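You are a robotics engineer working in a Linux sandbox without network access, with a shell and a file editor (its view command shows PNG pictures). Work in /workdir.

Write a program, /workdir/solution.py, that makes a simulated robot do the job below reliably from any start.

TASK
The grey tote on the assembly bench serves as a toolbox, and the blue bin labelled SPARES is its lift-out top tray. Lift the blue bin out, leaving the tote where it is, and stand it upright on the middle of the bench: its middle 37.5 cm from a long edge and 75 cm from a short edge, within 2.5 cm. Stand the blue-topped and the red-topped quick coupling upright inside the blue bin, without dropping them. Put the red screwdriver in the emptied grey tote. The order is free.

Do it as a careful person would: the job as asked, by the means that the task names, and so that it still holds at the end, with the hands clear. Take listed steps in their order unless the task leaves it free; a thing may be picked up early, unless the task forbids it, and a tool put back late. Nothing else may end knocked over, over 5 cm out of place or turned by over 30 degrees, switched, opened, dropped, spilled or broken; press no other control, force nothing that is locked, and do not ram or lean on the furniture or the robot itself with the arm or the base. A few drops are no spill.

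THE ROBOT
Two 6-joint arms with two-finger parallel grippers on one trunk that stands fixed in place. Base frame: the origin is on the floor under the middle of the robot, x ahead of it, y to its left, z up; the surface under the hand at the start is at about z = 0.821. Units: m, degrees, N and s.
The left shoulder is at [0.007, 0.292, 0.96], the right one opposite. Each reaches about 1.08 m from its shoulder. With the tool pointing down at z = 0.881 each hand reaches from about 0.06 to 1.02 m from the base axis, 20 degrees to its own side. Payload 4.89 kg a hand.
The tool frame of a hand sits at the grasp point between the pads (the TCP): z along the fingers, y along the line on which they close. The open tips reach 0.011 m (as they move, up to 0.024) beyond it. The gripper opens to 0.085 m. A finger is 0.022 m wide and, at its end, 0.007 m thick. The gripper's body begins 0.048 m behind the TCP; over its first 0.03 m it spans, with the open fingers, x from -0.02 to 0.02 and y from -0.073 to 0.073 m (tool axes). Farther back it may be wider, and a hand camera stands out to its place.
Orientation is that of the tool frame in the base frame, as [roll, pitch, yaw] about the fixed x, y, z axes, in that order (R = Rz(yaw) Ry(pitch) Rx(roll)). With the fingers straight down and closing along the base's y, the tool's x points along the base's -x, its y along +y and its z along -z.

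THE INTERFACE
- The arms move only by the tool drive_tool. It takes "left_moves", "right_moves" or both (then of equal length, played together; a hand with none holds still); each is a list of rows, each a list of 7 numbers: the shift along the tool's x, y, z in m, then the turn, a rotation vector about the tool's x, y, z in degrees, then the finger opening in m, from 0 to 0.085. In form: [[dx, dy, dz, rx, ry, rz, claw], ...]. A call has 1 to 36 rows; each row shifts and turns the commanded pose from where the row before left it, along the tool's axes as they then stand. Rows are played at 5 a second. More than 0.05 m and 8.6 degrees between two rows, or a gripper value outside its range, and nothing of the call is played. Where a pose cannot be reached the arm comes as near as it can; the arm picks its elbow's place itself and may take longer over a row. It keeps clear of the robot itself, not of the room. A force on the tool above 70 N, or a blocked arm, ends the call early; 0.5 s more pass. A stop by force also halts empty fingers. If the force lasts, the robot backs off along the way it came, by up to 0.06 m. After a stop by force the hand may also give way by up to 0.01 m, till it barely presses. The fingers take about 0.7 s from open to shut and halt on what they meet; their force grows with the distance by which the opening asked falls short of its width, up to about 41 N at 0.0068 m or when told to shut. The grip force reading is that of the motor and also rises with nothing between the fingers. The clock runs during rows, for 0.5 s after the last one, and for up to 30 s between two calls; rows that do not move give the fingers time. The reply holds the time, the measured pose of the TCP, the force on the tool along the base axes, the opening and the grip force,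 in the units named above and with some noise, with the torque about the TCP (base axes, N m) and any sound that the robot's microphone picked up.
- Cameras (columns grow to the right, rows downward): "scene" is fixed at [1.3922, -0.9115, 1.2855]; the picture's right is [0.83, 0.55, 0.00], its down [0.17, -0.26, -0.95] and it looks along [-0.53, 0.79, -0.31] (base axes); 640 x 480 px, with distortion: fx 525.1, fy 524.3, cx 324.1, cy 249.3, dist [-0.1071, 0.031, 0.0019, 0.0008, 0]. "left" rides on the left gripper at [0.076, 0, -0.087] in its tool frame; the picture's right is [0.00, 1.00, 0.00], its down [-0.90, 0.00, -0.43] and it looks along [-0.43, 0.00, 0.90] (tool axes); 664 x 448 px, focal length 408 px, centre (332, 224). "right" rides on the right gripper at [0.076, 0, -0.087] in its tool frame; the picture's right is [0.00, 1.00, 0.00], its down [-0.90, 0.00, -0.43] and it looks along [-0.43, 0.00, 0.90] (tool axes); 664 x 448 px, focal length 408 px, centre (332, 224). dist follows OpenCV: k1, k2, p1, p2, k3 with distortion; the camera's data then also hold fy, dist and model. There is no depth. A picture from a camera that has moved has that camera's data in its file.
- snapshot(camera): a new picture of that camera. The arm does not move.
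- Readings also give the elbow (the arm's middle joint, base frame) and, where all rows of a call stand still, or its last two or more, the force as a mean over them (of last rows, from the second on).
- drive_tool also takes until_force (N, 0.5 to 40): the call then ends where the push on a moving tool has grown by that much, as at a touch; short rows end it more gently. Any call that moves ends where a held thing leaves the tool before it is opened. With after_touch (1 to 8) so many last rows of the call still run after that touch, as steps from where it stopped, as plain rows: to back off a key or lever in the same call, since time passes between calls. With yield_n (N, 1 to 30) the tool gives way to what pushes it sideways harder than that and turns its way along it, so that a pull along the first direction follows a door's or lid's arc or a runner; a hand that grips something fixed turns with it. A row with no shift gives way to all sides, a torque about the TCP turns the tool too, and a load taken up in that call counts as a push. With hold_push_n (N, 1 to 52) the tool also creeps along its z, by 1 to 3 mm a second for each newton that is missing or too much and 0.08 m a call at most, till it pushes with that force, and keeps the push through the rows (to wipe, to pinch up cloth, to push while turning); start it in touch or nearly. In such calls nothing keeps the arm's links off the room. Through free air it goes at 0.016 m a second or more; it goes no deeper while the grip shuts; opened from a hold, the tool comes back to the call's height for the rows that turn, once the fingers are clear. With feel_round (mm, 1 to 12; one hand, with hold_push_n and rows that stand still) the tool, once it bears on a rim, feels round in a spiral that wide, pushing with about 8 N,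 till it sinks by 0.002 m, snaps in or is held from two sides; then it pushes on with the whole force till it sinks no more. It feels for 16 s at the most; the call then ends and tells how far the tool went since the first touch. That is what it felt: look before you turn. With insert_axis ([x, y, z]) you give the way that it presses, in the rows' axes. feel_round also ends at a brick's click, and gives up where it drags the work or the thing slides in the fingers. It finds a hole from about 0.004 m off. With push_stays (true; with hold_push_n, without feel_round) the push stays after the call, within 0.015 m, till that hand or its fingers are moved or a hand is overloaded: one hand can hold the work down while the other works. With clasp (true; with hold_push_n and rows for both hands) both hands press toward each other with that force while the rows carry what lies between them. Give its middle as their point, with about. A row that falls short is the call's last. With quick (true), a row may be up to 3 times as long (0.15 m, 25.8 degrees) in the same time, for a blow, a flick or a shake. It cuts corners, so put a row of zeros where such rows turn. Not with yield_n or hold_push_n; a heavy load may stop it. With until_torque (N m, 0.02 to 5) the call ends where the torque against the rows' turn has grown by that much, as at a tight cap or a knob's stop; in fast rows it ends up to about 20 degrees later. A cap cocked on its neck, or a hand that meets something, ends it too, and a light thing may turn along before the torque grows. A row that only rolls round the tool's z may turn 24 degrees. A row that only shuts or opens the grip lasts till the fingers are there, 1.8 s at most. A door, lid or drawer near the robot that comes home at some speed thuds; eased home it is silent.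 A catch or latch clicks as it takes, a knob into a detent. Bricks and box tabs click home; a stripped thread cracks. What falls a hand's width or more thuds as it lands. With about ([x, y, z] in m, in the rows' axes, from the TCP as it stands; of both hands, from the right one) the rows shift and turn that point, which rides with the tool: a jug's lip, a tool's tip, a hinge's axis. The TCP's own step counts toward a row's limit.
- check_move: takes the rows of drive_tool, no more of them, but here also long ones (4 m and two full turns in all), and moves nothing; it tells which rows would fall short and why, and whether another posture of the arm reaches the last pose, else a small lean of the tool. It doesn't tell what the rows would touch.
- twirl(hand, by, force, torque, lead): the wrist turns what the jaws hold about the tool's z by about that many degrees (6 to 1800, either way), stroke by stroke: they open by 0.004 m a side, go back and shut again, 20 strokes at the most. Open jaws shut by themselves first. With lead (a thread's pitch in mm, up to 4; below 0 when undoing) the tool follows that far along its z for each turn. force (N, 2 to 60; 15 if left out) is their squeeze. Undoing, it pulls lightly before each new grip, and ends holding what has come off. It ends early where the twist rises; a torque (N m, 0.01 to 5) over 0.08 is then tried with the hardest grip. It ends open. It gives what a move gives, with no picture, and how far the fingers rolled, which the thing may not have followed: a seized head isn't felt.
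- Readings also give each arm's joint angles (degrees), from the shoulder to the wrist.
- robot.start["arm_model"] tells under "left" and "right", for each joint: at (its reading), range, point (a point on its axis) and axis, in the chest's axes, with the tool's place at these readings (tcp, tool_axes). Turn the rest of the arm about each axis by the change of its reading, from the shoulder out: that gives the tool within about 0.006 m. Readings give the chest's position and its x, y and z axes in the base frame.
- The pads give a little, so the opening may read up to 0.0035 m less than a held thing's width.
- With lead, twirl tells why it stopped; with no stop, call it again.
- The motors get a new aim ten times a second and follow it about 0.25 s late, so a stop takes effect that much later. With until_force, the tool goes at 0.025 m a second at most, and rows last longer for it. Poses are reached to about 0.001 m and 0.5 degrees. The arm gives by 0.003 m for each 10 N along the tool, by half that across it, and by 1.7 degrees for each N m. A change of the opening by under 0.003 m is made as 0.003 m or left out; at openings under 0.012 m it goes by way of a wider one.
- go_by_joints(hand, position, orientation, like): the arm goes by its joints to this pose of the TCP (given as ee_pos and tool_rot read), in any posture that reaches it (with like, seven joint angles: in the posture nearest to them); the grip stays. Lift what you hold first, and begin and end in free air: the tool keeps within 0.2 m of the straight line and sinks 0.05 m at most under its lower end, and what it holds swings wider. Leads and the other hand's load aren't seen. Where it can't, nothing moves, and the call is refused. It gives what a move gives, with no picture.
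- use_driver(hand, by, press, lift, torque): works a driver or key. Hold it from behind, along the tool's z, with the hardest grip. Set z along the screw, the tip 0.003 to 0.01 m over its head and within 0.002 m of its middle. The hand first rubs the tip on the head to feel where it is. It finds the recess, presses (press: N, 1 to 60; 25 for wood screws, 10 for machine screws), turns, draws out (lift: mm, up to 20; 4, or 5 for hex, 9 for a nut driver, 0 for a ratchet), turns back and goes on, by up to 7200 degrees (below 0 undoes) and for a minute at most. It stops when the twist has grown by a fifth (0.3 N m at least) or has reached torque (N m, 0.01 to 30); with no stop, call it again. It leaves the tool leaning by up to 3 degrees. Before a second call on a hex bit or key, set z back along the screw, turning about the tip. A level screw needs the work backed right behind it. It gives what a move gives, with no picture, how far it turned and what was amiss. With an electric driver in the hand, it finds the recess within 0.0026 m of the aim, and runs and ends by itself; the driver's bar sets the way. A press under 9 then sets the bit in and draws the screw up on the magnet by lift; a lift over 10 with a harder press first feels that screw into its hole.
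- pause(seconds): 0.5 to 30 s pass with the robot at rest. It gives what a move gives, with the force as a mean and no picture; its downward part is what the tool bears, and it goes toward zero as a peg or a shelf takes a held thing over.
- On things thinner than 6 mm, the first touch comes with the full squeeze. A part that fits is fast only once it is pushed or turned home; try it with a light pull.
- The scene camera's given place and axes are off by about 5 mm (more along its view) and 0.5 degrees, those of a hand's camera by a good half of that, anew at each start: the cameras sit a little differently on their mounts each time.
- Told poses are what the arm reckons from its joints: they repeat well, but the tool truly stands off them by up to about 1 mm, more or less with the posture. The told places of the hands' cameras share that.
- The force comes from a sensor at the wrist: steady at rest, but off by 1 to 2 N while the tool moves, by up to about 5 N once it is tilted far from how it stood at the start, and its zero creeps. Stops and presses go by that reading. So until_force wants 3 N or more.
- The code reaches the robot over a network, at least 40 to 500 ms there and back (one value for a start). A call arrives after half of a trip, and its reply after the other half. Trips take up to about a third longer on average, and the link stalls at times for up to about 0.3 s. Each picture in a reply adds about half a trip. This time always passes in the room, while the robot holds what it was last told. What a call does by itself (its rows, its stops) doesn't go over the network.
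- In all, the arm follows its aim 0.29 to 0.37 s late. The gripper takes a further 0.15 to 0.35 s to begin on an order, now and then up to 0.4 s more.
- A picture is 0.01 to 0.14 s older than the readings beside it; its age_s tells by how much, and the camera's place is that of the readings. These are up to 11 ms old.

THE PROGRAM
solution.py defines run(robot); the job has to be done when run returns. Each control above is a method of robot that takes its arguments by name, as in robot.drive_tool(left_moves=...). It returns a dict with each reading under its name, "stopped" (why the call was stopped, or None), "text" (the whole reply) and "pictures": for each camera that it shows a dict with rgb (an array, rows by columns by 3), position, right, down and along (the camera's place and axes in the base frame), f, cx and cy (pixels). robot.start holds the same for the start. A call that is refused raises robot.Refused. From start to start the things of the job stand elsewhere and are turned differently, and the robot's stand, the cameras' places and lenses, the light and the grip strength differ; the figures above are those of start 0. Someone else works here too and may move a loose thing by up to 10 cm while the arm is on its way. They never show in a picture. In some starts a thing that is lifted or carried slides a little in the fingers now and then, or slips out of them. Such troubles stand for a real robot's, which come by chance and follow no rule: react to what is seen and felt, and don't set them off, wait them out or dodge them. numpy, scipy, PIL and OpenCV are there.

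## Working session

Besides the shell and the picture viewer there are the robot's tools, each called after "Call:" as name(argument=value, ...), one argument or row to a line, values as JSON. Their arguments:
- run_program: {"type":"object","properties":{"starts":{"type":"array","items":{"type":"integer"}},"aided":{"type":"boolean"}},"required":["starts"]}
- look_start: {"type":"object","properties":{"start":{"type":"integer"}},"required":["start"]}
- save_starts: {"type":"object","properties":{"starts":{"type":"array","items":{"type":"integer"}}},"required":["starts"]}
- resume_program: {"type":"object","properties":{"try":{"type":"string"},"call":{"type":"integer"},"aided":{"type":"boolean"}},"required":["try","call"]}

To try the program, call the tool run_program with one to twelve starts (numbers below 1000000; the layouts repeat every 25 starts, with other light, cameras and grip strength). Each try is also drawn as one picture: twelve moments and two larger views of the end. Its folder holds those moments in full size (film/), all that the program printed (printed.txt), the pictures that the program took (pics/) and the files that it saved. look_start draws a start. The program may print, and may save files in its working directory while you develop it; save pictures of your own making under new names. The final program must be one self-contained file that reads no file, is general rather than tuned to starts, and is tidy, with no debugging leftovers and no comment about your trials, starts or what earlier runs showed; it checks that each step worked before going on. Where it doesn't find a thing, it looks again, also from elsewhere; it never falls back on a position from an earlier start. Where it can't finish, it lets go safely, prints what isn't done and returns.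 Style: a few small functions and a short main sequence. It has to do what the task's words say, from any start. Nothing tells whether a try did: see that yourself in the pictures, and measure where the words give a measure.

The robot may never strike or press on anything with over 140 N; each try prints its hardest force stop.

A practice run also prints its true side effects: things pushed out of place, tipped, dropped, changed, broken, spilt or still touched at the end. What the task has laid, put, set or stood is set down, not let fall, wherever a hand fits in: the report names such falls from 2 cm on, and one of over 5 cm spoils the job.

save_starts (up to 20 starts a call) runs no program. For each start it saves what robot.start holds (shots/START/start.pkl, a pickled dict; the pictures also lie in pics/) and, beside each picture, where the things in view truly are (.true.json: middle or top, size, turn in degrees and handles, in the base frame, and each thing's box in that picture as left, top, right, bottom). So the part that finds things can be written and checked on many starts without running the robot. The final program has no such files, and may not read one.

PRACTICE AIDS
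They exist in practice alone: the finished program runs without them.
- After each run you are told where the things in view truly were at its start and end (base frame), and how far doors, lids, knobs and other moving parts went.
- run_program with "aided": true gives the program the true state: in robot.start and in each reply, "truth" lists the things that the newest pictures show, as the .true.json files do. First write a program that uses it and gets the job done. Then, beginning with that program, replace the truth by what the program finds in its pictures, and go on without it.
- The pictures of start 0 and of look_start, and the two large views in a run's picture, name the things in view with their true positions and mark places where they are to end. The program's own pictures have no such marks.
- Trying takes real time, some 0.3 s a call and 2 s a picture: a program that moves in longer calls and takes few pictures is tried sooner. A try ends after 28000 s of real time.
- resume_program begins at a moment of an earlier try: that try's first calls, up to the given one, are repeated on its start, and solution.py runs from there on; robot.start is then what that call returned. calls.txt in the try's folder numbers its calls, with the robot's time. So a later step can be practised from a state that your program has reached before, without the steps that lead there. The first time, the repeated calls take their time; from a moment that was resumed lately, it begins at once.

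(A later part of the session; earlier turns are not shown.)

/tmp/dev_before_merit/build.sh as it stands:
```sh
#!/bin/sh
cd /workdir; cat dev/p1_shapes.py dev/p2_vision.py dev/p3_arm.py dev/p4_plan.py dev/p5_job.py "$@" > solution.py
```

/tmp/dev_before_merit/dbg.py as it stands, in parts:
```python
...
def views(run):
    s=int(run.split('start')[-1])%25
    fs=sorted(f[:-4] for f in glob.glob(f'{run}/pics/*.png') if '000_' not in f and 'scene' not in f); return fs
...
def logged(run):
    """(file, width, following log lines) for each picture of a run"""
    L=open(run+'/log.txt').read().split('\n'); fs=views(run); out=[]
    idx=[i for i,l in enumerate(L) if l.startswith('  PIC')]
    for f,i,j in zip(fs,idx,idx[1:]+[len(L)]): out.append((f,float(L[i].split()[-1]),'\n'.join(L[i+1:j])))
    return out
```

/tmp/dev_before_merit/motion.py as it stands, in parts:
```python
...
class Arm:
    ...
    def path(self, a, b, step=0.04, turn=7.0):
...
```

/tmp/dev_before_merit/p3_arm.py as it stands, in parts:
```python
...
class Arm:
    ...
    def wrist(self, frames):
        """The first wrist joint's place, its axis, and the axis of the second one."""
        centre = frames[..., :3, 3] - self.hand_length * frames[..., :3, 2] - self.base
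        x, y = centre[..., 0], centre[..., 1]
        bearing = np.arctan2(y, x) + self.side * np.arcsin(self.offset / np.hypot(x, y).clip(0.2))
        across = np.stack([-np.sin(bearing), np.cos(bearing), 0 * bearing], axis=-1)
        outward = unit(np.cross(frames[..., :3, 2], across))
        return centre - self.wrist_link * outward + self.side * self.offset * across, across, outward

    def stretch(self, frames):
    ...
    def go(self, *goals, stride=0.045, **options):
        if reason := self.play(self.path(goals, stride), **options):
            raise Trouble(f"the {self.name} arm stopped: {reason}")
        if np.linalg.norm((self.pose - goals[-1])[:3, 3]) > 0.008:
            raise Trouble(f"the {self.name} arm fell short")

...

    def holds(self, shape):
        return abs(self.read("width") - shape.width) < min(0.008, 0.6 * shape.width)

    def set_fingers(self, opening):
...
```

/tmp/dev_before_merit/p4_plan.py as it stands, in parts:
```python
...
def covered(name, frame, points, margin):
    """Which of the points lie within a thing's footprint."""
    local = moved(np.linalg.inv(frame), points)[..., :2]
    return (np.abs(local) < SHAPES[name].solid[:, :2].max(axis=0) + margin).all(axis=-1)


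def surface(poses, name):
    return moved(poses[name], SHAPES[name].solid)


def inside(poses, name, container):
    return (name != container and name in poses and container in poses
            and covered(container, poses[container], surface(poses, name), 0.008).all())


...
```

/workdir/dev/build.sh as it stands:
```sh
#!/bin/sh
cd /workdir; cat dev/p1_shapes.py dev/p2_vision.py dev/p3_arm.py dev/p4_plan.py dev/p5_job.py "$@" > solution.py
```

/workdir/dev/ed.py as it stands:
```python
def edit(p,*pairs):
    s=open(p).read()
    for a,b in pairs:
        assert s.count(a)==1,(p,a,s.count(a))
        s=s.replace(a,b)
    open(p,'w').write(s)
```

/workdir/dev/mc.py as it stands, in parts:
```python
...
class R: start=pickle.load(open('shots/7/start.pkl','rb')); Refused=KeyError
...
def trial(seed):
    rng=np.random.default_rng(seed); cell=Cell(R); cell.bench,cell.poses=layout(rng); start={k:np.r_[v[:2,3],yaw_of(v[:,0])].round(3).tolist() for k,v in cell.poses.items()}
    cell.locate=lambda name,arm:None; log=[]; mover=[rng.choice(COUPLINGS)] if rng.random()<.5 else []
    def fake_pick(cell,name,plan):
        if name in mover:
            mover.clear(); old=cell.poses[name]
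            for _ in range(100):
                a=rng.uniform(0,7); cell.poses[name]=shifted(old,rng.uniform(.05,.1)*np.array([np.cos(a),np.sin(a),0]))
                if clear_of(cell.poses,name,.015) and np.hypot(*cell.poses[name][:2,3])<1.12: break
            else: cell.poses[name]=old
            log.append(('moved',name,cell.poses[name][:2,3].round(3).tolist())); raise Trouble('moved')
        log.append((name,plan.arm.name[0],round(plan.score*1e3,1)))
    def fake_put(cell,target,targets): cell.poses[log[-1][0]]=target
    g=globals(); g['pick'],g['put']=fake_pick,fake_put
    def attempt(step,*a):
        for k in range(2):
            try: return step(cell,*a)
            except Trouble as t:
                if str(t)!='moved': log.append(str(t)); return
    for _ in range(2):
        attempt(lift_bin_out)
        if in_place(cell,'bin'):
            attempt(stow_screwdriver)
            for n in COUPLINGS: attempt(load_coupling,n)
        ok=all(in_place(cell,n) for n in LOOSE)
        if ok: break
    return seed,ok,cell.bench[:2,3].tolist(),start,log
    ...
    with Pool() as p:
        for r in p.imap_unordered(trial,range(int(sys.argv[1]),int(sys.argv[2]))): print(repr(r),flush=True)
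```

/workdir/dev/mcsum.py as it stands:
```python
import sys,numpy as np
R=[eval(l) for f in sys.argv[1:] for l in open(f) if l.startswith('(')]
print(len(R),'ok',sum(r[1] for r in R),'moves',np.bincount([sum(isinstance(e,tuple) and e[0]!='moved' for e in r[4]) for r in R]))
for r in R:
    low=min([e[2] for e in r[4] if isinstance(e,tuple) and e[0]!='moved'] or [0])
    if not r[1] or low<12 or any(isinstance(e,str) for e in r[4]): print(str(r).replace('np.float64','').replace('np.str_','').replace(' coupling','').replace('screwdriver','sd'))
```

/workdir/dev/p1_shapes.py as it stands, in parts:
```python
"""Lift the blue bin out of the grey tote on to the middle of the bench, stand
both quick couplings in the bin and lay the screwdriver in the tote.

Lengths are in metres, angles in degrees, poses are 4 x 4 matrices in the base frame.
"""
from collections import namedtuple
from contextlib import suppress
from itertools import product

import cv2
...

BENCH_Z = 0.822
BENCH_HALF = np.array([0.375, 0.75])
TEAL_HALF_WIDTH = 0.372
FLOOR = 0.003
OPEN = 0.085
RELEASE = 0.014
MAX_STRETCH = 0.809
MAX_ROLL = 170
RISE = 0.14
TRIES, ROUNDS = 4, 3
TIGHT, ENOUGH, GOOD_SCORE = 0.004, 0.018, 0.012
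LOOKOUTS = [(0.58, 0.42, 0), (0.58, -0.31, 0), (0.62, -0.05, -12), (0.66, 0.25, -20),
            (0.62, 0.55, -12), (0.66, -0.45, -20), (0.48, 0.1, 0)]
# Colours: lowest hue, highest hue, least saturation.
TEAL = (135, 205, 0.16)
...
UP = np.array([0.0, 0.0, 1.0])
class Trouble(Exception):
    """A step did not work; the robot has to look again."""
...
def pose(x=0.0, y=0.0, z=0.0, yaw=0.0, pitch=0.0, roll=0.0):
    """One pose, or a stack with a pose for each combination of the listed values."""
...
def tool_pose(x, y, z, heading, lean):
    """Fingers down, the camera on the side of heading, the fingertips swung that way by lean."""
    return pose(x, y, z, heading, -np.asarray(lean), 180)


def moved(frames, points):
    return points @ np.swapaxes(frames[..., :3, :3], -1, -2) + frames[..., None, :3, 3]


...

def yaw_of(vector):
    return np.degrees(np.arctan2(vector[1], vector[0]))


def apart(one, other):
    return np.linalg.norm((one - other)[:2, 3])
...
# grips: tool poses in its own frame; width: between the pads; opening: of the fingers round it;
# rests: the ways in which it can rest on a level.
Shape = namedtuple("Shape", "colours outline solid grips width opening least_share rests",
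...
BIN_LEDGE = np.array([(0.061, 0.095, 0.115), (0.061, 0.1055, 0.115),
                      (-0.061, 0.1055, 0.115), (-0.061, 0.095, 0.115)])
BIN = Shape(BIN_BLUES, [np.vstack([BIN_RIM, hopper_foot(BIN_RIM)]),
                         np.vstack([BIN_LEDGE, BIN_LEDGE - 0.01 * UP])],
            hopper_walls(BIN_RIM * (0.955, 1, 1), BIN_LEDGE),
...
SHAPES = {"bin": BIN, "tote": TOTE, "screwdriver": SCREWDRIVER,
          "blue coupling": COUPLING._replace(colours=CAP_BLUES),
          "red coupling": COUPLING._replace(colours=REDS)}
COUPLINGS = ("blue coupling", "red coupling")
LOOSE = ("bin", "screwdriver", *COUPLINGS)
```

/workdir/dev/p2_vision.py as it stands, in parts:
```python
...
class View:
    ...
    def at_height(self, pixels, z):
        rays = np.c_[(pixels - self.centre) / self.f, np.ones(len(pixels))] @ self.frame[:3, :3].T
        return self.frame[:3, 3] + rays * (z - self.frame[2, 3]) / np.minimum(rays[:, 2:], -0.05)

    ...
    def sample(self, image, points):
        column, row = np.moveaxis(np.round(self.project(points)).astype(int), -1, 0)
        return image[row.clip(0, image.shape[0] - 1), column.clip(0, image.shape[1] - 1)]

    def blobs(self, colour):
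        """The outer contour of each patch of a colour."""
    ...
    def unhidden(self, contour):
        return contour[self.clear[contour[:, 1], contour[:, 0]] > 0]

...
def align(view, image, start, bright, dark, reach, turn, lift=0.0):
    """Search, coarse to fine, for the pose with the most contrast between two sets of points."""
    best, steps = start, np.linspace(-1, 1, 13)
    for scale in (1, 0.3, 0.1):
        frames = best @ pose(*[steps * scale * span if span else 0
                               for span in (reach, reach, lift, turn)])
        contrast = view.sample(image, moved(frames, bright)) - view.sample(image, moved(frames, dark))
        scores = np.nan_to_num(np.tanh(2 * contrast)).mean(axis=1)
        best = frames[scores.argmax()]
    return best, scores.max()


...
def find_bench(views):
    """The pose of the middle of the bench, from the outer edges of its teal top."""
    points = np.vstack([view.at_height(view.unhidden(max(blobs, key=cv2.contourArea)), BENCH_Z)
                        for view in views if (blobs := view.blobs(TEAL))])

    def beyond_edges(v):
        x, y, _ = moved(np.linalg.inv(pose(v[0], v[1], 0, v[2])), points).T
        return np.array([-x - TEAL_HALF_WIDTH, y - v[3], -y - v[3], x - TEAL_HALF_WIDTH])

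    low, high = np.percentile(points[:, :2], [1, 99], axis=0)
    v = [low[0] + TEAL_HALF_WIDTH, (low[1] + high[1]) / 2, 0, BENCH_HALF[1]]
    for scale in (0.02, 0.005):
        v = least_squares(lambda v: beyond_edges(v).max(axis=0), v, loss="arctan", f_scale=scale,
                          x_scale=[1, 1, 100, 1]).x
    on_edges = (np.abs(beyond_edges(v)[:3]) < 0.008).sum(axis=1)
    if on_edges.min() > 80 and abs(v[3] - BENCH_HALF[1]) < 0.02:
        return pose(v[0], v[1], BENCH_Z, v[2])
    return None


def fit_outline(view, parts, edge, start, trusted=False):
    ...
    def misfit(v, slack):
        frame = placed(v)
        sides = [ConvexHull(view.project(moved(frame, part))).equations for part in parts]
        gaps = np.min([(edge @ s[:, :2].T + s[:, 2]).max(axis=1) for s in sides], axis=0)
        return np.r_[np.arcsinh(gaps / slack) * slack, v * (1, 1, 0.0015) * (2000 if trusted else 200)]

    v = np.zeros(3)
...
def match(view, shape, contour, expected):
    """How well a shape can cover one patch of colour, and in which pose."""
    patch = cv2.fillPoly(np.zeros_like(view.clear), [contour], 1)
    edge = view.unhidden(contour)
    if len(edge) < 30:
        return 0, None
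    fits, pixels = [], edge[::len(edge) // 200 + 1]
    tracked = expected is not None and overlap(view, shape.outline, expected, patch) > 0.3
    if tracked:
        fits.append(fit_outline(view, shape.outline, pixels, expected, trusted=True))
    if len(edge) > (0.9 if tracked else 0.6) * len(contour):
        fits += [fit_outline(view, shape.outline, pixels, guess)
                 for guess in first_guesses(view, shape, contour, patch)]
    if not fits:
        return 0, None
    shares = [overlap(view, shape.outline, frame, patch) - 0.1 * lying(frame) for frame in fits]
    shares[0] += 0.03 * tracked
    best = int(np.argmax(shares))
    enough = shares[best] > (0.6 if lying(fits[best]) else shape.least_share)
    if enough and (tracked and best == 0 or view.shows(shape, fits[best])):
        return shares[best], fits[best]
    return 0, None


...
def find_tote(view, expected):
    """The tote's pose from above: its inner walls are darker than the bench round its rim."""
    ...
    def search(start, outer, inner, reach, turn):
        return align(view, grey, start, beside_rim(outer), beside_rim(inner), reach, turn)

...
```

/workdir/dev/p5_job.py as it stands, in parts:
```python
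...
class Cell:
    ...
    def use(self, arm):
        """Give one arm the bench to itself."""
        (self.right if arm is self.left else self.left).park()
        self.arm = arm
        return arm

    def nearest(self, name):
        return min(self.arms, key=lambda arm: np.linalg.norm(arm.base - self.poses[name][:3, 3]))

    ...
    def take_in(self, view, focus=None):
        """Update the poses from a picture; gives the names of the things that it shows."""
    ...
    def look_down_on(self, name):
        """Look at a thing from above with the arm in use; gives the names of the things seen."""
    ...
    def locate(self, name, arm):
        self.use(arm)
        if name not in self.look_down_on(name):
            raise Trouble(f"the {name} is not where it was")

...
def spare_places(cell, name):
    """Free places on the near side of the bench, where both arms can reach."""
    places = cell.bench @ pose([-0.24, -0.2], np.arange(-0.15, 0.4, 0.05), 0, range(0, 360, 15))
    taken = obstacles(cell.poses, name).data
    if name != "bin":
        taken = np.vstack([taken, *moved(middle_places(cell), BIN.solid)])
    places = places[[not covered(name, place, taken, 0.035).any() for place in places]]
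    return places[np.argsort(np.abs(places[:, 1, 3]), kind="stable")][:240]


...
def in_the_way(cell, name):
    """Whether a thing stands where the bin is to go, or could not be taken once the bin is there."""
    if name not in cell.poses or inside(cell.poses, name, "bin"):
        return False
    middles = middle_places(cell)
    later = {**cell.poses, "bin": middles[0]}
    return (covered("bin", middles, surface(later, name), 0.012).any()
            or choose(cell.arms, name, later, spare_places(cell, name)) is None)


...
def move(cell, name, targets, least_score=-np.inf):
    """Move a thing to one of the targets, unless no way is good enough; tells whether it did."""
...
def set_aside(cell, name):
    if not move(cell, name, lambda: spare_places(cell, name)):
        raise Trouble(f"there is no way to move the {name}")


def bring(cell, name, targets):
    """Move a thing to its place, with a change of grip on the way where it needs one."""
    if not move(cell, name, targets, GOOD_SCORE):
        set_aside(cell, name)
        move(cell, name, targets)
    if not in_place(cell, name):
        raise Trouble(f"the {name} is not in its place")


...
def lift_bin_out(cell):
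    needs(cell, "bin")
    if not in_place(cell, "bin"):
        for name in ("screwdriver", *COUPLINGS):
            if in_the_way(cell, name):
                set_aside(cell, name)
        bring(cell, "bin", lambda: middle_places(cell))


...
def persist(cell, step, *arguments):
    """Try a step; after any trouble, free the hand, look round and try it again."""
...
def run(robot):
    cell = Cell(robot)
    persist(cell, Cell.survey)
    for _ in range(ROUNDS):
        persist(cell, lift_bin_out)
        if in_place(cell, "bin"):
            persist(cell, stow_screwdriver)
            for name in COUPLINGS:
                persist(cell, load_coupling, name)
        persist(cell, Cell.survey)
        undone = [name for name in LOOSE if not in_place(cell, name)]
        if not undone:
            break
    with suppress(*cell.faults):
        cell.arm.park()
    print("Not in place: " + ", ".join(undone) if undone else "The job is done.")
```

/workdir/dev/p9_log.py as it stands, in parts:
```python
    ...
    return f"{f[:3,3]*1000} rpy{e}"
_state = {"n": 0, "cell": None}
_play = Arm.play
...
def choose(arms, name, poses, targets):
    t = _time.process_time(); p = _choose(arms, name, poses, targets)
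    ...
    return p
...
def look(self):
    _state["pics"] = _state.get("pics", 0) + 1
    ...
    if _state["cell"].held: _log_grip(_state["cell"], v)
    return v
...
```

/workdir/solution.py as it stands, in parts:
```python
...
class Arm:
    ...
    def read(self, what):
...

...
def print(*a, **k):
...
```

```bash
cd /workdir; python3 - <<'EOF'
import sys; sys.path.insert(0,'dev')
from ed import edit
edit('dev/p5_job.py',
('''    return places[np.argsort(np.abs(places[:, 1, 3]), kind="stable")][:240]
''','''    off_centre = np.abs((places @ SHAPES[name].grips[0])[:, 1, 3])
    return places[np.argsort(off_centre)][:100]
'''),
('''    later = {**cell.poses, "bin": middles[0]}
    return (covered("bin", middles, surface(later, name), 0.012).any()
            or choose(cell.arms, name, later, spare_places(cell, name)) is None)
''','''    if covered("bin", middles, surface(cell.poses, name), 0.012).any():
        return True
    now, later = [choose(cell.arms, name, poses, spare_places(cell, name))
                  for poses in (cell.poses, {**cell.poses, "bin": middles[0]})]
    return now is not None and (later is None or later.score < min(GOOD_SCORE, now.score))
'''),
('''    if not move(cell, name, lambda: spare_places(cell, name)):
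        raise Trouble(f"there is no way to move the {name}")
''','''    move(cell, name, lambda: spare_places(cell, name))
'''),
('''        move(cell, name, targets)
    if not in_place''','''        if not move(cell, name, targets):
            raise Trouble(f"there is no way to bring the {name} to its place")
    if not in_place'''),
('''        for name in ("screwdriver", *COUPLINGS):''','''        for name in (*COUPLINGS, "screwdriver"):'''),
('''            persist(cell, stow_screwdriver)
            for name in COUPLINGS:
                persist(cell, load_coupling, name)
''','''            for name in COUPLINGS:
                persist(cell, load_coupling, name)
            persist(cell, stow_screwdriver)
'''))
edit('dev/mc.py',('''            attempt(stow_screwdriver)
            for n in COUPLINGS: attempt(load_coupling,n)
''','''            for n in COUPLINGS: attempt(load_coupling,n)
            attempt(stow_screwdriver)
'''),('range(int(sys.argv[1]),int(sys.argv[2]))','eval(sys.argv[1])'))
EOF
dev/build.sh dev/p9_log.py
OMP_NUM_THREADS=1 OPENBLAS_NUM_THREADS=1 timeout 570 python3 dev/mc.py "[8,140,142,146,164,173,183,208,214,217,237,245,246,248,264,268,284,287,306,309]" > /tmp/mc2.txt 2>&1; python3 dev/mcsum.py /tmp/mc2.txt | cut -c1-520
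```

```text
20 ok 12 moves [0 0 0 5 6 8 1]
(140, True, [0.925, 0.1], {'tote': [0.896, -0.255, 0.0], 'bin': [0.896, -0.251, 0.0], 'sd': [0.665, -0.017, -119.459], 'blue': [1.076, 0.098, 0.0], 'red': [0.826, 0.319, 0.0]}, [('moved', 'blue', [1.107, 0.148]), ('blue', 'l', (9.2)), ('bin', 'r', (31.6)), ('blue', 'l', (34.4)), ('red', 'l', (33.3)), ('sd', 'r', (35.4))])
(173, False, [0.975, 0.0], {'tote': [0.931, -0.319, 0.0], 'bin': [0.931, -0.315, 0.0], 'sd': [0.719, -0.061, 48.16], 'blue': [1.085, 0.003, 0.0], 'red': [0.889, 0.265, 0.0]}, [('bin', 'r', (15.5)), 'there is no way to bring the blue to its place', ('red', 'l', (16.8)), ('sd', 'r', (35.4)), 'there is no way to bring the blue to its place'])
(164, False, [0.925, 0.0], {'tote': [0.861, -0.326, 0.0], 'bin': [0.861, -0.322, 0.0], 'sd': [0.676, -0.205, -143.164], 'blue': [0.676, 0.023, 0.0], 'red': [1.025, -0.05, 0.0]}, [('red', 'r', (29.3)), ('bin', 'r', (34.0)), ('blue', 'l', (32.2)), ('red', 'r', (30.0)), 'there is no way to bring the sd to its place', 'there is no way to bring the sd to its place'])
(214, False, [0.925, 0.0], {'tote': [0.87, -0.299, 0.0], 'bin': [0.87, -0.295, 0.0], 'sd': [0.739, 0.0, 117.575], 'blue': [1.069, -0.04, 0.0], 'red': [0.845, 0.283, 0.0]}, [('bin', 'r', (34.0)), 'there is no way to bring the blue to its place', ('red', 'l', (32.2)), ('sd', 'r', (33.9)), 'there is no way to bring the blue to its place'])
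(217, False, [0.975, 0.1], {'tote': [0.959, -0.257, 0.0], 'bin': [0.959, -0.253, 0.0], 'sd': [0.747, 0.041, 146.146], 'blue': [0.991, 0.394, 0.0], 'red': [1.094, 0.052, 0.0]}, [('bin', 'r', (28.7)), ('blue', 'l', (31.9)), 'there is no way to bring the red to its place', ('sd', 'r', (33.8)), 'there is no way to bring the red to its place'])
(245, False, [0.975, 0.05], {'tote': [0.926, -0.255, 0.0], 'bin': [0.926, -0.251, 0.0], 'sd': [0.667, -0.106, -63.331], 'blue': [0.961, 0.275, 0.0], 'red': [1.095, 0.021, 0.0]}, [('bin', 'r', (30.5)), ('blue', 'l', (26.4)), 'there is no way to bring the red to its place', ('sd', 'r', (35.0)), 'there is no way to bring the red to its place'])
(246, False, [0.975, 0.0], {'tote': [0.906, -0.362, 0.0], 'bin': [0.906, -0.358, 0.0], 'sd': [0.757, 0.141, -103.233], 'blue': [1.087, -0.018, 0.0], 'red': [0.854, -0.033, 0.0]}, [('red', 'r', (35.4)), ('bin', 'r', (31.7)), 'there is no way to bring the blue to its place', ('red', 'l', (16.8)), ('sd', 'r', (34.2)), 'there is no way to bring the blue to its place'])
(264, False, [0.925, 0.05], {'tote': [0.877, -0.274, 0.0], 'bin': [0.877, -0.27, 0.0], 'sd': [0.686, 0.257, 142.669], 'blue': [0.821, 0.016, 0.0], 'red': [1.072, 0.022, 0.0]}, [('blue', 'l', (35.7)), ('bin', 'r', (32.7)), ('blue', 'l', (33.7)), 'there is no way to bring the red to its place', ('sd', 'l', (35.9)), ('sd', 'r', (34.9)), 'there is no way to bring the red to its place'])
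(309, False, [0.925, 0.0], {'tote': [0.823, -0.379, 0.0], 'bin': [0.823, -0.375, 0.0], 'sd': [0.69, -0.104, 46.003], 'blue': [1.081, 0.049, 0.0], 'red': [0.778, 0.299, 0.0]}, [('bin', 'r', (34.0)), 'there is no way to bring the blue to its place', ('red', 'l', (32.2)), ('sd', 'r', (35.6)), 'there is no way to bring the blue to its place'])
```

```bash
cd /workdir; dev/build.sh; python3 - <<'EOF'
import ast,re
s=open('solution.py').read(); t=ast.parse(s)
names=[n.name for n in ast.walk(t) if isinstance(n,(ast.FunctionDef,ast.ClassDef))]
names+=[x.id for n in t.body if isinstance(n,ast.Assign) for tg in n.targets for x in ast.walk(tg) if isinstance(x,ast.Name)]
names+=[a.asname or a.name for n in t.body if isinstance(n,(ast.Import,ast.ImportFrom)) for a in n.names]
print('used once:',[n for n in names if len(re.findall(r'\b'+n+r'\b',s))<2])
print('long lines:',[i+1 for i,l in enumerate(s.split('\n')) if len(l)>100], 'lines',s.count('\n'))
print('longest functions:',sorted([(n.end_lineno-n.lineno+1,n.name) for n in ast.walk(t) if isinstance(n,ast.FunctionDef)])[-6:])
EOF
cat dev/p5_job.py
```

```text
used once: ['yaw_of', 'run']
long lines: [264, 316, 432, 781] lines 952
longest functions: [(16, 'put'), (16, 'run'), (18, 'find_bench'), (21, 'choose'), (22, 'match'), (26, 'survey')]
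# What the robot knows

class Cell:
    """The two arms, and what their cameras have shown of the bench."""

    def __init__(self, robot):
        self.arms = self.left, self.right = Arm(robot, "left"), Arm(robot, "right")
        self.faults = (Trouble, robot.Refused)
        self.arm = self.left
        self.bench = None
        self.poses, self.merits = {}, {}
        self.held = self.grip = None

    def use(self, arm):
        """Give one arm the bench to itself."""
        (self.right if arm is self.left else self.left).park()
        self.arm = arm
        return arm

    def nearest(self, name):
        return min(self.arms, key=lambda arm: np.linalg.norm(arm.base - self.poses[name][:3, 3]))

    def believes(self, view, name, frame, merit, focus):
        """A sighting that is unlike the last one counts only if it fits better than that did."""
        near = name in self.poses and apart(frame, self.poses[name]) < 0.15
        if near and name == focus:
            return True
        on_bench = (np.abs(between(self.bench, frame)[:2]) < BENCH_HALF).all()
        return (on_bench and view.shows(SHAPES[name], frame)
                and (near and not lying(frame) or merit > self.merits.get(name, 0)))

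    def note(self, name, frame):
        """Keep a thing's pose, resting on the bench or on the floor of what it is in."""
        self.poses[name] = frame
        if name == "bin":
            self.poses.setdefault("tote", frame @ pose(y=-0.004))
        raised = inside(self.poses, name, "tote") or inside(self.poses, name, "bin")
        frame[2, 3] += BENCH_Z + FLOOR * raised - surface(self.poses, name)[:, 2].min()

    def take_in(self, view, focus=None):
        """Update the poses from a picture; gives the names of the things that it shows."""
        seen = set()
        for name in (name for name in LOOSE if name != self.held):
            merit, frame = find(view, SHAPES[name], self.poses.get(name))
            if frame is not None and self.believes(view, name, frame, merit, focus):
                self.note(name, frame)
                self.merits[name] = merit
                seen.add(name)
        if focus == "tote" and (frame := find_tote(view, self.poses["tote"])) is not None:
            self.poses["tote"] = frame
            seen.add("tote")
        return seen

    def look_down_on(self, name):
        """Look at a thing from above with the arm in use; gives the names of the things seen."""
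        self.arm.opening = OPEN
        self.arm.go(self.arm.viewpoint(self.poses[name][:3, 3] + 0.05 * UP))
        view = self.arm.look()
        seen = self.take_in(view, name)
        if lying(self.poses[name]):
            self.poses[name] = foot_first(view, self.poses[name])
        return seen

    def locate(self, name, arm):
        self.use(arm)
        if name not in self.look_down_on(name):
            raise Trouble(f"the {name} is not where it was")

    def confirm(self, name, tolerance):
        """Check that a thing is where it was; gives the small shift that the closer look shows."""
        outline = np.vstack(SHAPES[name].outline)
        before = moved(self.poses[name], outline)
        if name not in self.take_in(self.arm.look(), name):
            raise Trouble(f"the {name} is not where it was")
        after = moved(self.poses[name], outline)
        if cKDTree(before).query(after)[0].max() > tolerance:
            raise Trouble(f"the {name} has moved")
        return after.mean(axis=0) - before.mean(axis=0)

    def survey(self):
        """Find the bench and every thing afresh, from as many places as it takes."""
        views, seen, self.merits = [], set(), {}
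        if inside(self.poses, "bin", "tote"):
            del self.poses["tote"]
        for x, y, lean in LOOKOUTS:
            arm = self.use(self.left if y > 0 else self.right)
            arm.opening = OPEN
            arm.go(tool_pose(x, y, 1.3, 180, lean))
            views.append(arm.look())
            fresh = views if self.bench is None else views[-1:]
            if self.bench is None:
                self.bench = find_bench(views)
            if self.bench is not None:
                seen.update(*map(self.take_in, fresh))
            if arm is self.right and "tote" in self.poses and "tote" not in seen:
                seen.update(self.look_down_on("tote"))
                if "bin" in self.poses and not inside(self.poses, "bin", "tote"):
                    seen.update(self.look_down_on("bin"))
            if seen == set(SHAPES) and not any(map(lying, self.poses.values())):
                break
        for name in LOOSE:
            if name in self.poses and name not in seen:
                self.use(self.nearest(name))
                if name not in self.look_down_on(name):
                    del self.poses[name]


# Places

def middle_places(cell):
    """The middle of the bench, with the bin's low front turned a little towards the robot."""
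    return cell.bench @ pose(yaw=[-25, -28])


def spare_places(cell, name):
    """Free places on the near side of the bench, where both arms can reach."""
    places = cell.bench @ pose([-0.24, -0.2], np.arange(-0.15, 0.4, 0.05), 0, range(0, 360, 15))
    taken = obstacles(cell.poses, name).data
    if name != "bin":
        taken = np.vstack([taken, *moved(middle_places(cell), BIN.solid)])
    places = places[[not covered(name, place, taken, 0.035).any() for place in places]]
    off_centre = np.abs((places @ SHAPES[name].grips[0])[:, 1, 3])
    return places[np.argsort(off_centre)][:100]


def tote_places(cell):
    return cell.poses["tote"] @ pose(0, [-0.01, 0.01], FLOOR, [0, 180, 15, 195, -15, 165])


def bin_places(cell, name):
    """Places on the bin's floor; the first coupling leaves the front to the second."""
    first = not any(inside(cell.poses, other, "bin") for other in COUPLINGS if other != name)
    return cell.poses["bin"] @ pose(np.arange(-0.04, 0.041, 0.01),
                                    np.arange(0.005 if first else -0.065, 0.07, 0.01),
                                    FLOOR, range(0, 360, 10))


def in_place(cell, name):
    if name not in cell.poses:
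        return False
    if name == "bin":
        return apart(cell.poses[name], cell.bench) < 0.015
    if name == "screwdriver":
        return inside(cell.poses, name, "tote") and not inside(cell.poses, "bin", "tote")
    return inside(cell.poses, name, "bin") and not lying(cell.poses[name])


def in_the_way(cell, name):
    """Whether a thing stands where the bin is to go, or could not be taken once the bin is there."""
    if name not in cell.poses or inside(cell.poses, name, "bin"):
        return False
    middles = middle_places(cell)
    if covered("bin", middles, surface(cell.poses, name), 0.012).any():
        return True
    now, later = [choose(cell.arms, name, poses, spare_places(cell, name))
                  for poses in (cell.poses, {**cell.poses, "bin": middles[0]})]
    return now is not None and (later is None or later.score < min(GOOD_SCORE, now.score))


# Picking and placing

def pick(cell, name, plan):
    """Come down on a thing, checking its place on the way, grip it and lift it."""
    arm, shape = cell.arm, SHAPES[name]
    arm.opening = shape.opening
    arm.go(arm.above(plan.hand, RISE))
    arm.go(arm.above(plan.hand, 0.05), until_force=8)
    hand = shifted(plan.hand, cell.confirm(name, 0.012))
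    arm.go(arm.above(hand, 0.02), hand, until_force=8)
    cell.confirm(name, 0.01)
    arm.set_fingers(0)
    if not arm.holds(shape):
        raise Trouble(f"the fingers missed the {name}")
    cell.held, cell.grip = name, plan.grip
    arm.rise(hand)


def check_grip(cell, focus=None):
    """Check that the thing is still in the hand, and look at what is below it."""
    arm, shape = cell.arm, SHAPES[cell.held]
    view = arm.look()
    if not arm.holds(shape):
        raise Trouble(f"the {cell.held} is not in the hand")
    view.hide(moved(arm.pose @ np.linalg.inv(cell.grip), shape.solid))
    cell.take_in(view, focus)


def best_place(cell, places):
    arm, name = cell.arm, cell.held
    scores = rate_places(arm, SHAPES[name], cell.grip, places, obstacles(cell.poses, name))
    scores -= 1e-5 * np.abs(arm.roll(places @ cell.grip) - arm.roll(arm.pose))
    if not (scores > -np.inf).any():
        raise Trouble(f"there is no room for the {name}")
    return places[scores.argmax()]


def put(cell, target, targets):
    """Carry the held thing to the best target, lower it till it bears and let go."""
    arm, name = cell.arm, cell.held
    check_grip(cell)
    arm.go(arm.above(target @ cell.grip, RISE), stride=0.03)
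    check_grip(cell, "bin")
    target = best_place(cell, targets())
    hand = target @ cell.grip
    arm.go(arm.above(hand, RISE))
    arm.go(arm.above(hand, 0.05), arm.above(hand, 0.025), until_force=8)
    check_grip(cell)
    if not arm.lower(arm.above(hand, 0.02), hand, shifted(hand, -0.012 * UP)):
        raise Trouble(f"the {name} did not come to rest")
    cell.poses[name], cell.held = target, None
    arm.set_fingers(SHAPES[name].width + RELEASE)
    arm.rise(hand)


def move(cell, name, targets, least_score=-np.inf):
    """Move a thing to one of the targets, unless no way is good enough; tells whether it did."""
    arm = cell.nearest(name)
    cell.locate(name, arm)
    plan = choose(cell.arms, name, cell.poses, targets())
    if plan is not None and plan.arm is not arm:
        cell.locate(name, plan.arm)
        plan = choose([plan.arm], name, cell.poses, targets())
    if plan is None or plan.score < least_score:
        return False
    pick(cell, name, plan)
    put(cell, plan.target, targets)
    cell.locate(name, plan.arm)
    return True


def set_aside(cell, name):
    move(cell, name, lambda: spare_places(cell, name))


def bring(cell, name, targets):
    """Move a thing to its place, with a change of grip on the way where it needs one."""
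    if not move(cell, name, targets, GOOD_SCORE):
        set_aside(cell, name)
        if not move(cell, name, targets):
            raise Trouble(f"there is no way to bring the {name} to its place")
    if not in_place(cell, name):
        raise Trouble(f"the {name} is not in its place")


def let_go(cell):
    """Set down what the arm in use may hold, and bring it clear of everything."""
    arm, name = cell.arm, cell.held
    if name and arm.holds(SHAPES[name]):
        try:
            arm.rise(arm.pose)
            put(cell, best_place(cell, spare_places(cell, name)), lambda: spare_places(cell, name))
        except cell.faults:
            if cell.held and arm.holds(SHAPES[name]):
                arm.lower(shifted(arm.pose, (BENCH_Z + 0.02 - arm.pose[2, 3]) * UP))
    cell.held = None
    if arm.opening == 0:
        arm.set_fingers(min(OPEN, arm.read("width") + RELEASE))
    if arm.pose[2, 3] < BENCH_Z + 0.2:
        arm.rise(arm.pose)


# The job

def needs(cell, *names):
    for name in names:
        if name not in cell.poses:
            raise Trouble(f"the {name} is nowhere to be seen")


def lift_bin_out(cell):
    needs(cell, "bin")
    if not in_place(cell, "bin"):
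        for name in (*COUPLINGS, "screwdriver"):
            if in_the_way(cell, name):
                set_aside(cell, name)
        bring(cell, "bin", lambda: middle_places(cell))


def stow_screwdriver(cell):
    needs(cell, "screwdriver", "tote")
    if not in_place(cell, "screwdriver"):
        cell.locate("tote", cell.right)
        bring(cell, "screwdriver", lambda: tote_places(cell))


def load_coupling(cell, name):
    needs(cell, name, "bin")
    if not in_place(cell, name):
        bring(cell, name, lambda: bin_places(cell, name))


def persist(cell, step, *arguments):
    """Try a step; after any trouble, free the hand, look round and try it again."""
    for attempt in range(TRIES):
        try:
            if attempt:
                cell.survey()
            return step(cell, *arguments)
        except cell.faults as trouble:
            print(f"Trouble: {trouble}.")
            with suppress(*cell.faults):
                let_go(cell)


def run(robot):
    cell = Cell(robot)
    persist(cell, Cell.survey)
    for _ in range(ROUNDS):
        persist(cell, lift_bin_out)
        if in_place(cell, "bin"):
            for name in COUPLINGS:
                persist(cell, load_coupling, name)
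            persist(cell, stow_screwdriver)
        persist(cell, Cell.survey)
        undone = [name for name in LOOSE if not in_place(cell, name)]
        if not undone:
            break
    with suppress(*cell.faults):
        cell.arm.park()
    print("Not in place: " + ", ".join(undone) if undone else "The job is done.")
```

```bash
cd /workdir; python3 - <<'EOF'
import sys; sys.path.insert(0,'dev')
from ed import edit
edit('dev/p1_shapes.py',
('''stand
both quick couplings in the bin and lay the screwdriver in the tote.

''','''stand
both quick couplings in the bin and lay the screwdriver in the tote.

The hand cameras find each thing by fitting its outline to a patch of its colour. A
thing is moved with the arm and grip that leave the most room, set down by touch and
then looked at again.

'''),
('''BENCH_Z = 0.822
BENCH_HALF = np.array([0.375, 0.75])
TEAL_HALF_WIDTH = 0.372
FLOOR = 0.003
OPEN = 0.085
RELEASE = 0.014
MAX_STRETCH = 0.809
MAX_ROLL = 170
RISE = 0.14
TRIES, ROUNDS = 4, 3
TIGHT, ENOUGH, GOOD_SCORE = 0.004, 0.018, 0.012
LOOKOUTS''','''BENCH_Z = 0.822
BENCH_HALF = np.array([0.375, 0.75])
TEAL_HALF_WIDTH = 0.372         # the bench's top without its dark edging
FLOOR = 0.003                   # the thickness of a bin's floor
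OPEN = 0.085
RELEASE = 0.014                 # how much wider than a thing the fingers open to let it go
MAX_STRETCH = 0.809             # from the shoulder to the wrist
MAX_ROLL = 170
RISE = 0.14                     # the height at which things are carried
TIGHT, ENOUGH = 0.004, 0.018    # the least gap round the hand, and the most that counts
GOOD_SCORE = 0.012              # a move rated lower is made in two stages
TRIES, ROUNDS = 4, 3
# Places from which a hand camera overlooks the bench: x, y, lean.
LOOKOUTS'''),
('''def yaw_of(vector):
    return np.degrees(np.arctan2(vector[1], vector[0]))


''',''),
('''# rests: the ways in which it can rest on a level.''','''# least_share: of a patch that its outline must cover; rests: how it can rest on a level.'''),
('''                         np.vstack([BIN_LEDGE, BIN_LEDGE - 0.01 * UP])],''','''                        np.vstack([BIN_LEDGE, BIN_LEDGE - 0.01 * UP])],'''))
edit('dev/p2_vision.py',
('''        contrast = view.sample(image, moved(frames, bright)) - view.sample(image, moved(frames, dark))
        scores = np.nan_to_num(np.tanh(2 * contrast)).mean(axis=1)
''','''        high, low = (view.sample(image, moved(frames, points)) for points in (bright, dark))
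        scores = np.nan_to_num(np.tanh(2 * (high - low))).mean(axis=1)
'''),
('''    points = np.vstack([view.at_height(view.unhidden(max(blobs, key=cv2.contourArea)), BENCH_Z)
                        for view in views if (blobs := view.blobs(TEAL))])
''','''    edges = [view.at_height(view.unhidden(max(blobs, key=cv2.contourArea)), BENCH_Z)
             for view in views if (blobs := view.blobs(TEAL))]
    if sum(map(len, edges)) < 240:
        return None
    points = np.vstack(edges)
'''),
('''        return np.r_[np.arcsinh(gaps / slack) * slack, v * (1, 1, 0.0015) * (2000 if trusted else 200)]
''','''        pull_back = v * (1, 1, 0.0015) * (2000 if trusted else 200)
        return np.r_[np.arcsinh(gaps / slack) * slack, pull_back]
'''),
('''    """How well a shape can cover one patch of colour, and in which pose."""
''','''    """How well a shape can cover one patch of colour, and in which pose.

    Where several poses fit about as well, the expected one and upright ones are preferred.
    """
'''))
edit('dev/p3_arm.py',
('''        return centre - self.wrist_link * outward + self.side * self.offset * across, across, outward
''','''        joint = centre - self.wrist_link * outward + self.side * self.offset * across
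        return joint, across, outward
'''),
('''    def holds(self, shape):
        return abs(self.read("width") - shape.width) < min(0.008, 0.6 * shape.width)
''','''    def holds(self):
        return self.opening == 0 and self.read("width") > 0.0012
'''))
edit('dev/p5_job.py',
('''    def survey(self):
        """Find the bench and every thing afresh, from as many places as it takes."""
        views, seen, self.merits = [], set(), {}
        if inside(self.poses, "bin", "tote"):
            del self.poses["tote"]
        for x, y, lean in LOOKOUTS:
            arm = self.use(self.left if y > 0 else self.right)
            arm.opening = OPEN
            arm.go(tool_pose(x, y, 1.3, 180, lean))
            views.append(arm.look())
            fresh = views if self.bench is None else views[-1:]
            if self.bench is None:
                self.bench = find_bench(views)
            if self.bench is not None:
                seen.update(*map(self.take_in, fresh))
            if arm is self.right and "tote" in self.poses and "tote" not in seen:
                seen.update(self.look_down_on("tote"))
                if "bin" in self.poses and not inside(self.poses, "bin", "tote"):
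                    seen.update(self.look_down_on("bin"))
            if seen == set(SHAPES) and not any(map(lying, self.poses.values())):
                break
        for name in LOOSE:
            if name in self.poses and name not in seen:
                self.use(self.nearest(name))
                if name not in self.look_down_on(name):
                    del self.poses[name]
''','''    def look_out(self, x, y, lean):
        arm = self.use(self.left if y > 0 else self.right)
        arm.opening = OPEN
        arm.go(tool_pose(x, y, 1.3, 180, lean))
        return arm.look()

    def look_into_containers(self):
        self.use(self.nearest("tote"))
        seen = self.look_down_on("tote")
        if "bin" in self.poses and not inside(self.poses, "bin", "tote"):
            seen |= self.look_down_on("bin")
        return seen

    def look_again_or_forget(self, name):
        self.use(self.nearest(name))
        if name not in self.look_down_on(name):
            del self.poses[name]

    def survey(self):
        """Find the bench and every thing afresh, from as many places as it takes."""
        views, seen, self.merits = [], set(), {}
        if inside(self.poses, "bin", "tote"):
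            del self.poses["tote"]
        for count, lookout in enumerate(LOOKOUTS):
            views.append(self.look_out(*lookout))
            if self.bench is None:
                self.bench = find_bench(views)
            while views and self.bench is not None:
                seen |= self.take_in(views.pop(0))
            if count and "tote" in self.poses and "tote" not in seen:
                seen |= self.look_into_containers()
            if seen == set(SHAPES) and not any(map(lying, self.poses.values())):
                break
        for name in LOOSE:
            if name in self.poses and name not in seen:
                self.look_again_or_forget(name)
'''),
('''    """Whether a thing stands where the bin is to go, or could not be taken once the bin is there."""''',
 '''    """Whether a thing stands where the bin is to go, or would be hard to take with it there."""'''),
('''    if not arm.holds(shape):
        raise Trouble(f"the fingers missed''','''    if not arm.holds() or abs(arm.read("width") - shape.width) > 0.008:
        raise Trouble(f"the fingers missed'''),
('''    if not arm.holds(shape):
        raise Trouble(f"the {cell.held} is not''','''    if not arm.holds():
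        raise Trouble(f"the {cell.held} is not'''),
('if name and arm.holds(SHAPES[name]):','if name and arm.holds():'),
('if cell.held and arm.holds(SHAPES[name]):','if arm.holds():'),
('cell.locate("tote", cell.right)','cell.locate("tote", cell.nearest("tote"))'))
edit('dev/p9_log.py',('''_state = {"n": 0''','''def yaw_of(vector):
    return np.degrees(np.arctan2(vector[1], vector[0]))
_state = {"n": 0'''))
EOF
dev/build.sh dev/p9_log.py
cat > dev/t32.py <<'EOF'
from dbg import *
_align=align; S=[]
def align(*a):
    r=_align(*a); S.append(r[1]); return r
out=[]; ms=[]
for run in sorted(glob.glob('runs/01[345]_*')):
    for n,(f,w,t) in enumerate(logged(run)):
        m=re.search(r'LOOK\(tote\).* tote \[([^\]]*)\] (-?\d+)',t)
        if 'LOOK(tote' in t and not m: print('missed',run,n+1)
        if m:
            S.clear(); v=view(f,w); ms+=S; S.clear(); find_tote(v,pose(*np.array(m[1].split(),float)/1000,float(m[2]))@pose(.004,.003)); out.append((round(max(S[1:]),2),run[5:],n+1))
print(len(out),sorted(out)[:8],np.median([o[0] for o in out])); print('mount',np.percentile(ms,[0,10,50])*100)
EOF
timeout 560 python3 dev/t32.py --offline
```

```text
Traceback (most recent call last):
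  File "/workdir/dev/t32.py", line 11, in <module>
    S.clear(); v=view(f,w); ms+=S; S.clear(); find_tote(v,pose(*np.array(m[1].split(),float)/1000,float(m[2]))@pose(.004,.003)); out.append((round(max(S[1:]),2),run[5:],n+1))
                                                                                                                                                   ~~~^^^^^^^
ValueError: max() iterable argument is empty
```

```bash
cd /workdir && cat dev/build.sh && ls dev runs | head -120 && wc -l solution.py dev/p*.py
```

```text
#!/bin/sh
cd /workdir; cat dev/p1_shapes.py dev/p2_vision.py dev/p3_arm.py dev/p4_plan.py dev/p5_job.py "$@" > solution.py
dev:
build.sh
dbg.py
ed.py
explore1.py
explore2.py
explore3.py
mc.py
mcsum.py
mont.py
motion.py
p1_shapes.py
p2_vision.py
p3_arm.py
p4_plan.py
p5_job.py
p8_fault.py
p9_log.py
pic.py
slides.py
study.py
t1.py
t10.py
t11.py
t12.py
t13.py
t14.py
t15.py
t16.py
t17.py
t18.py
t19.py
t2.py
t20.py
t21.py
t22.py
t23.py
t24.py
t25.py
t26.py
t27.py
t28.py
t29.py
t3.py
t30.py
t31.py
t32.py
t4.py
t5.py
t6.py
t7.py
t8.py
t9.py
tv.py

runs:
002_start0
003_start0
004_start1
004_start11
004_start12
004_start14
004_start3
004_start4
004_start5
004_start8
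005_start8
006_start0
007_start0
008_start0
009_start0
010_start0
011_start1
011_start2
011_start3
011_start4
011_start5
011_start6
012_start10
012_start11
012_start12
012_start13
012_start14
012_start7
012_start8
012_start9
013_start1
013_start2
013_start3
013_start9
014_start25
014_start29
014_start30
014_start31
014_start32
014_start33
014_start35
014_start36
014_start37
014_start38
014_start39
014_start52
015_start100008
015_start10004
015_start1001
015_start20005
015_start250009
015_start2503
015_start31256
015_start47507
015_start500010
015_start750011
015_start900012
015_start999988
016_start13
016_start4
016_start6
016_start7
017_start11
017_start13
 1028 solution.py
  198 dev/p1_shapes.py
  210 dev/p2_vision.py
  141 dev/p3_arm.py
   93 dev/p4_plan.py
  330 dev/p5_job.py
   22 dev/p8_fault.py
   56 dev/p9_log.py
   12 dev/pic.py
 2090 total
```

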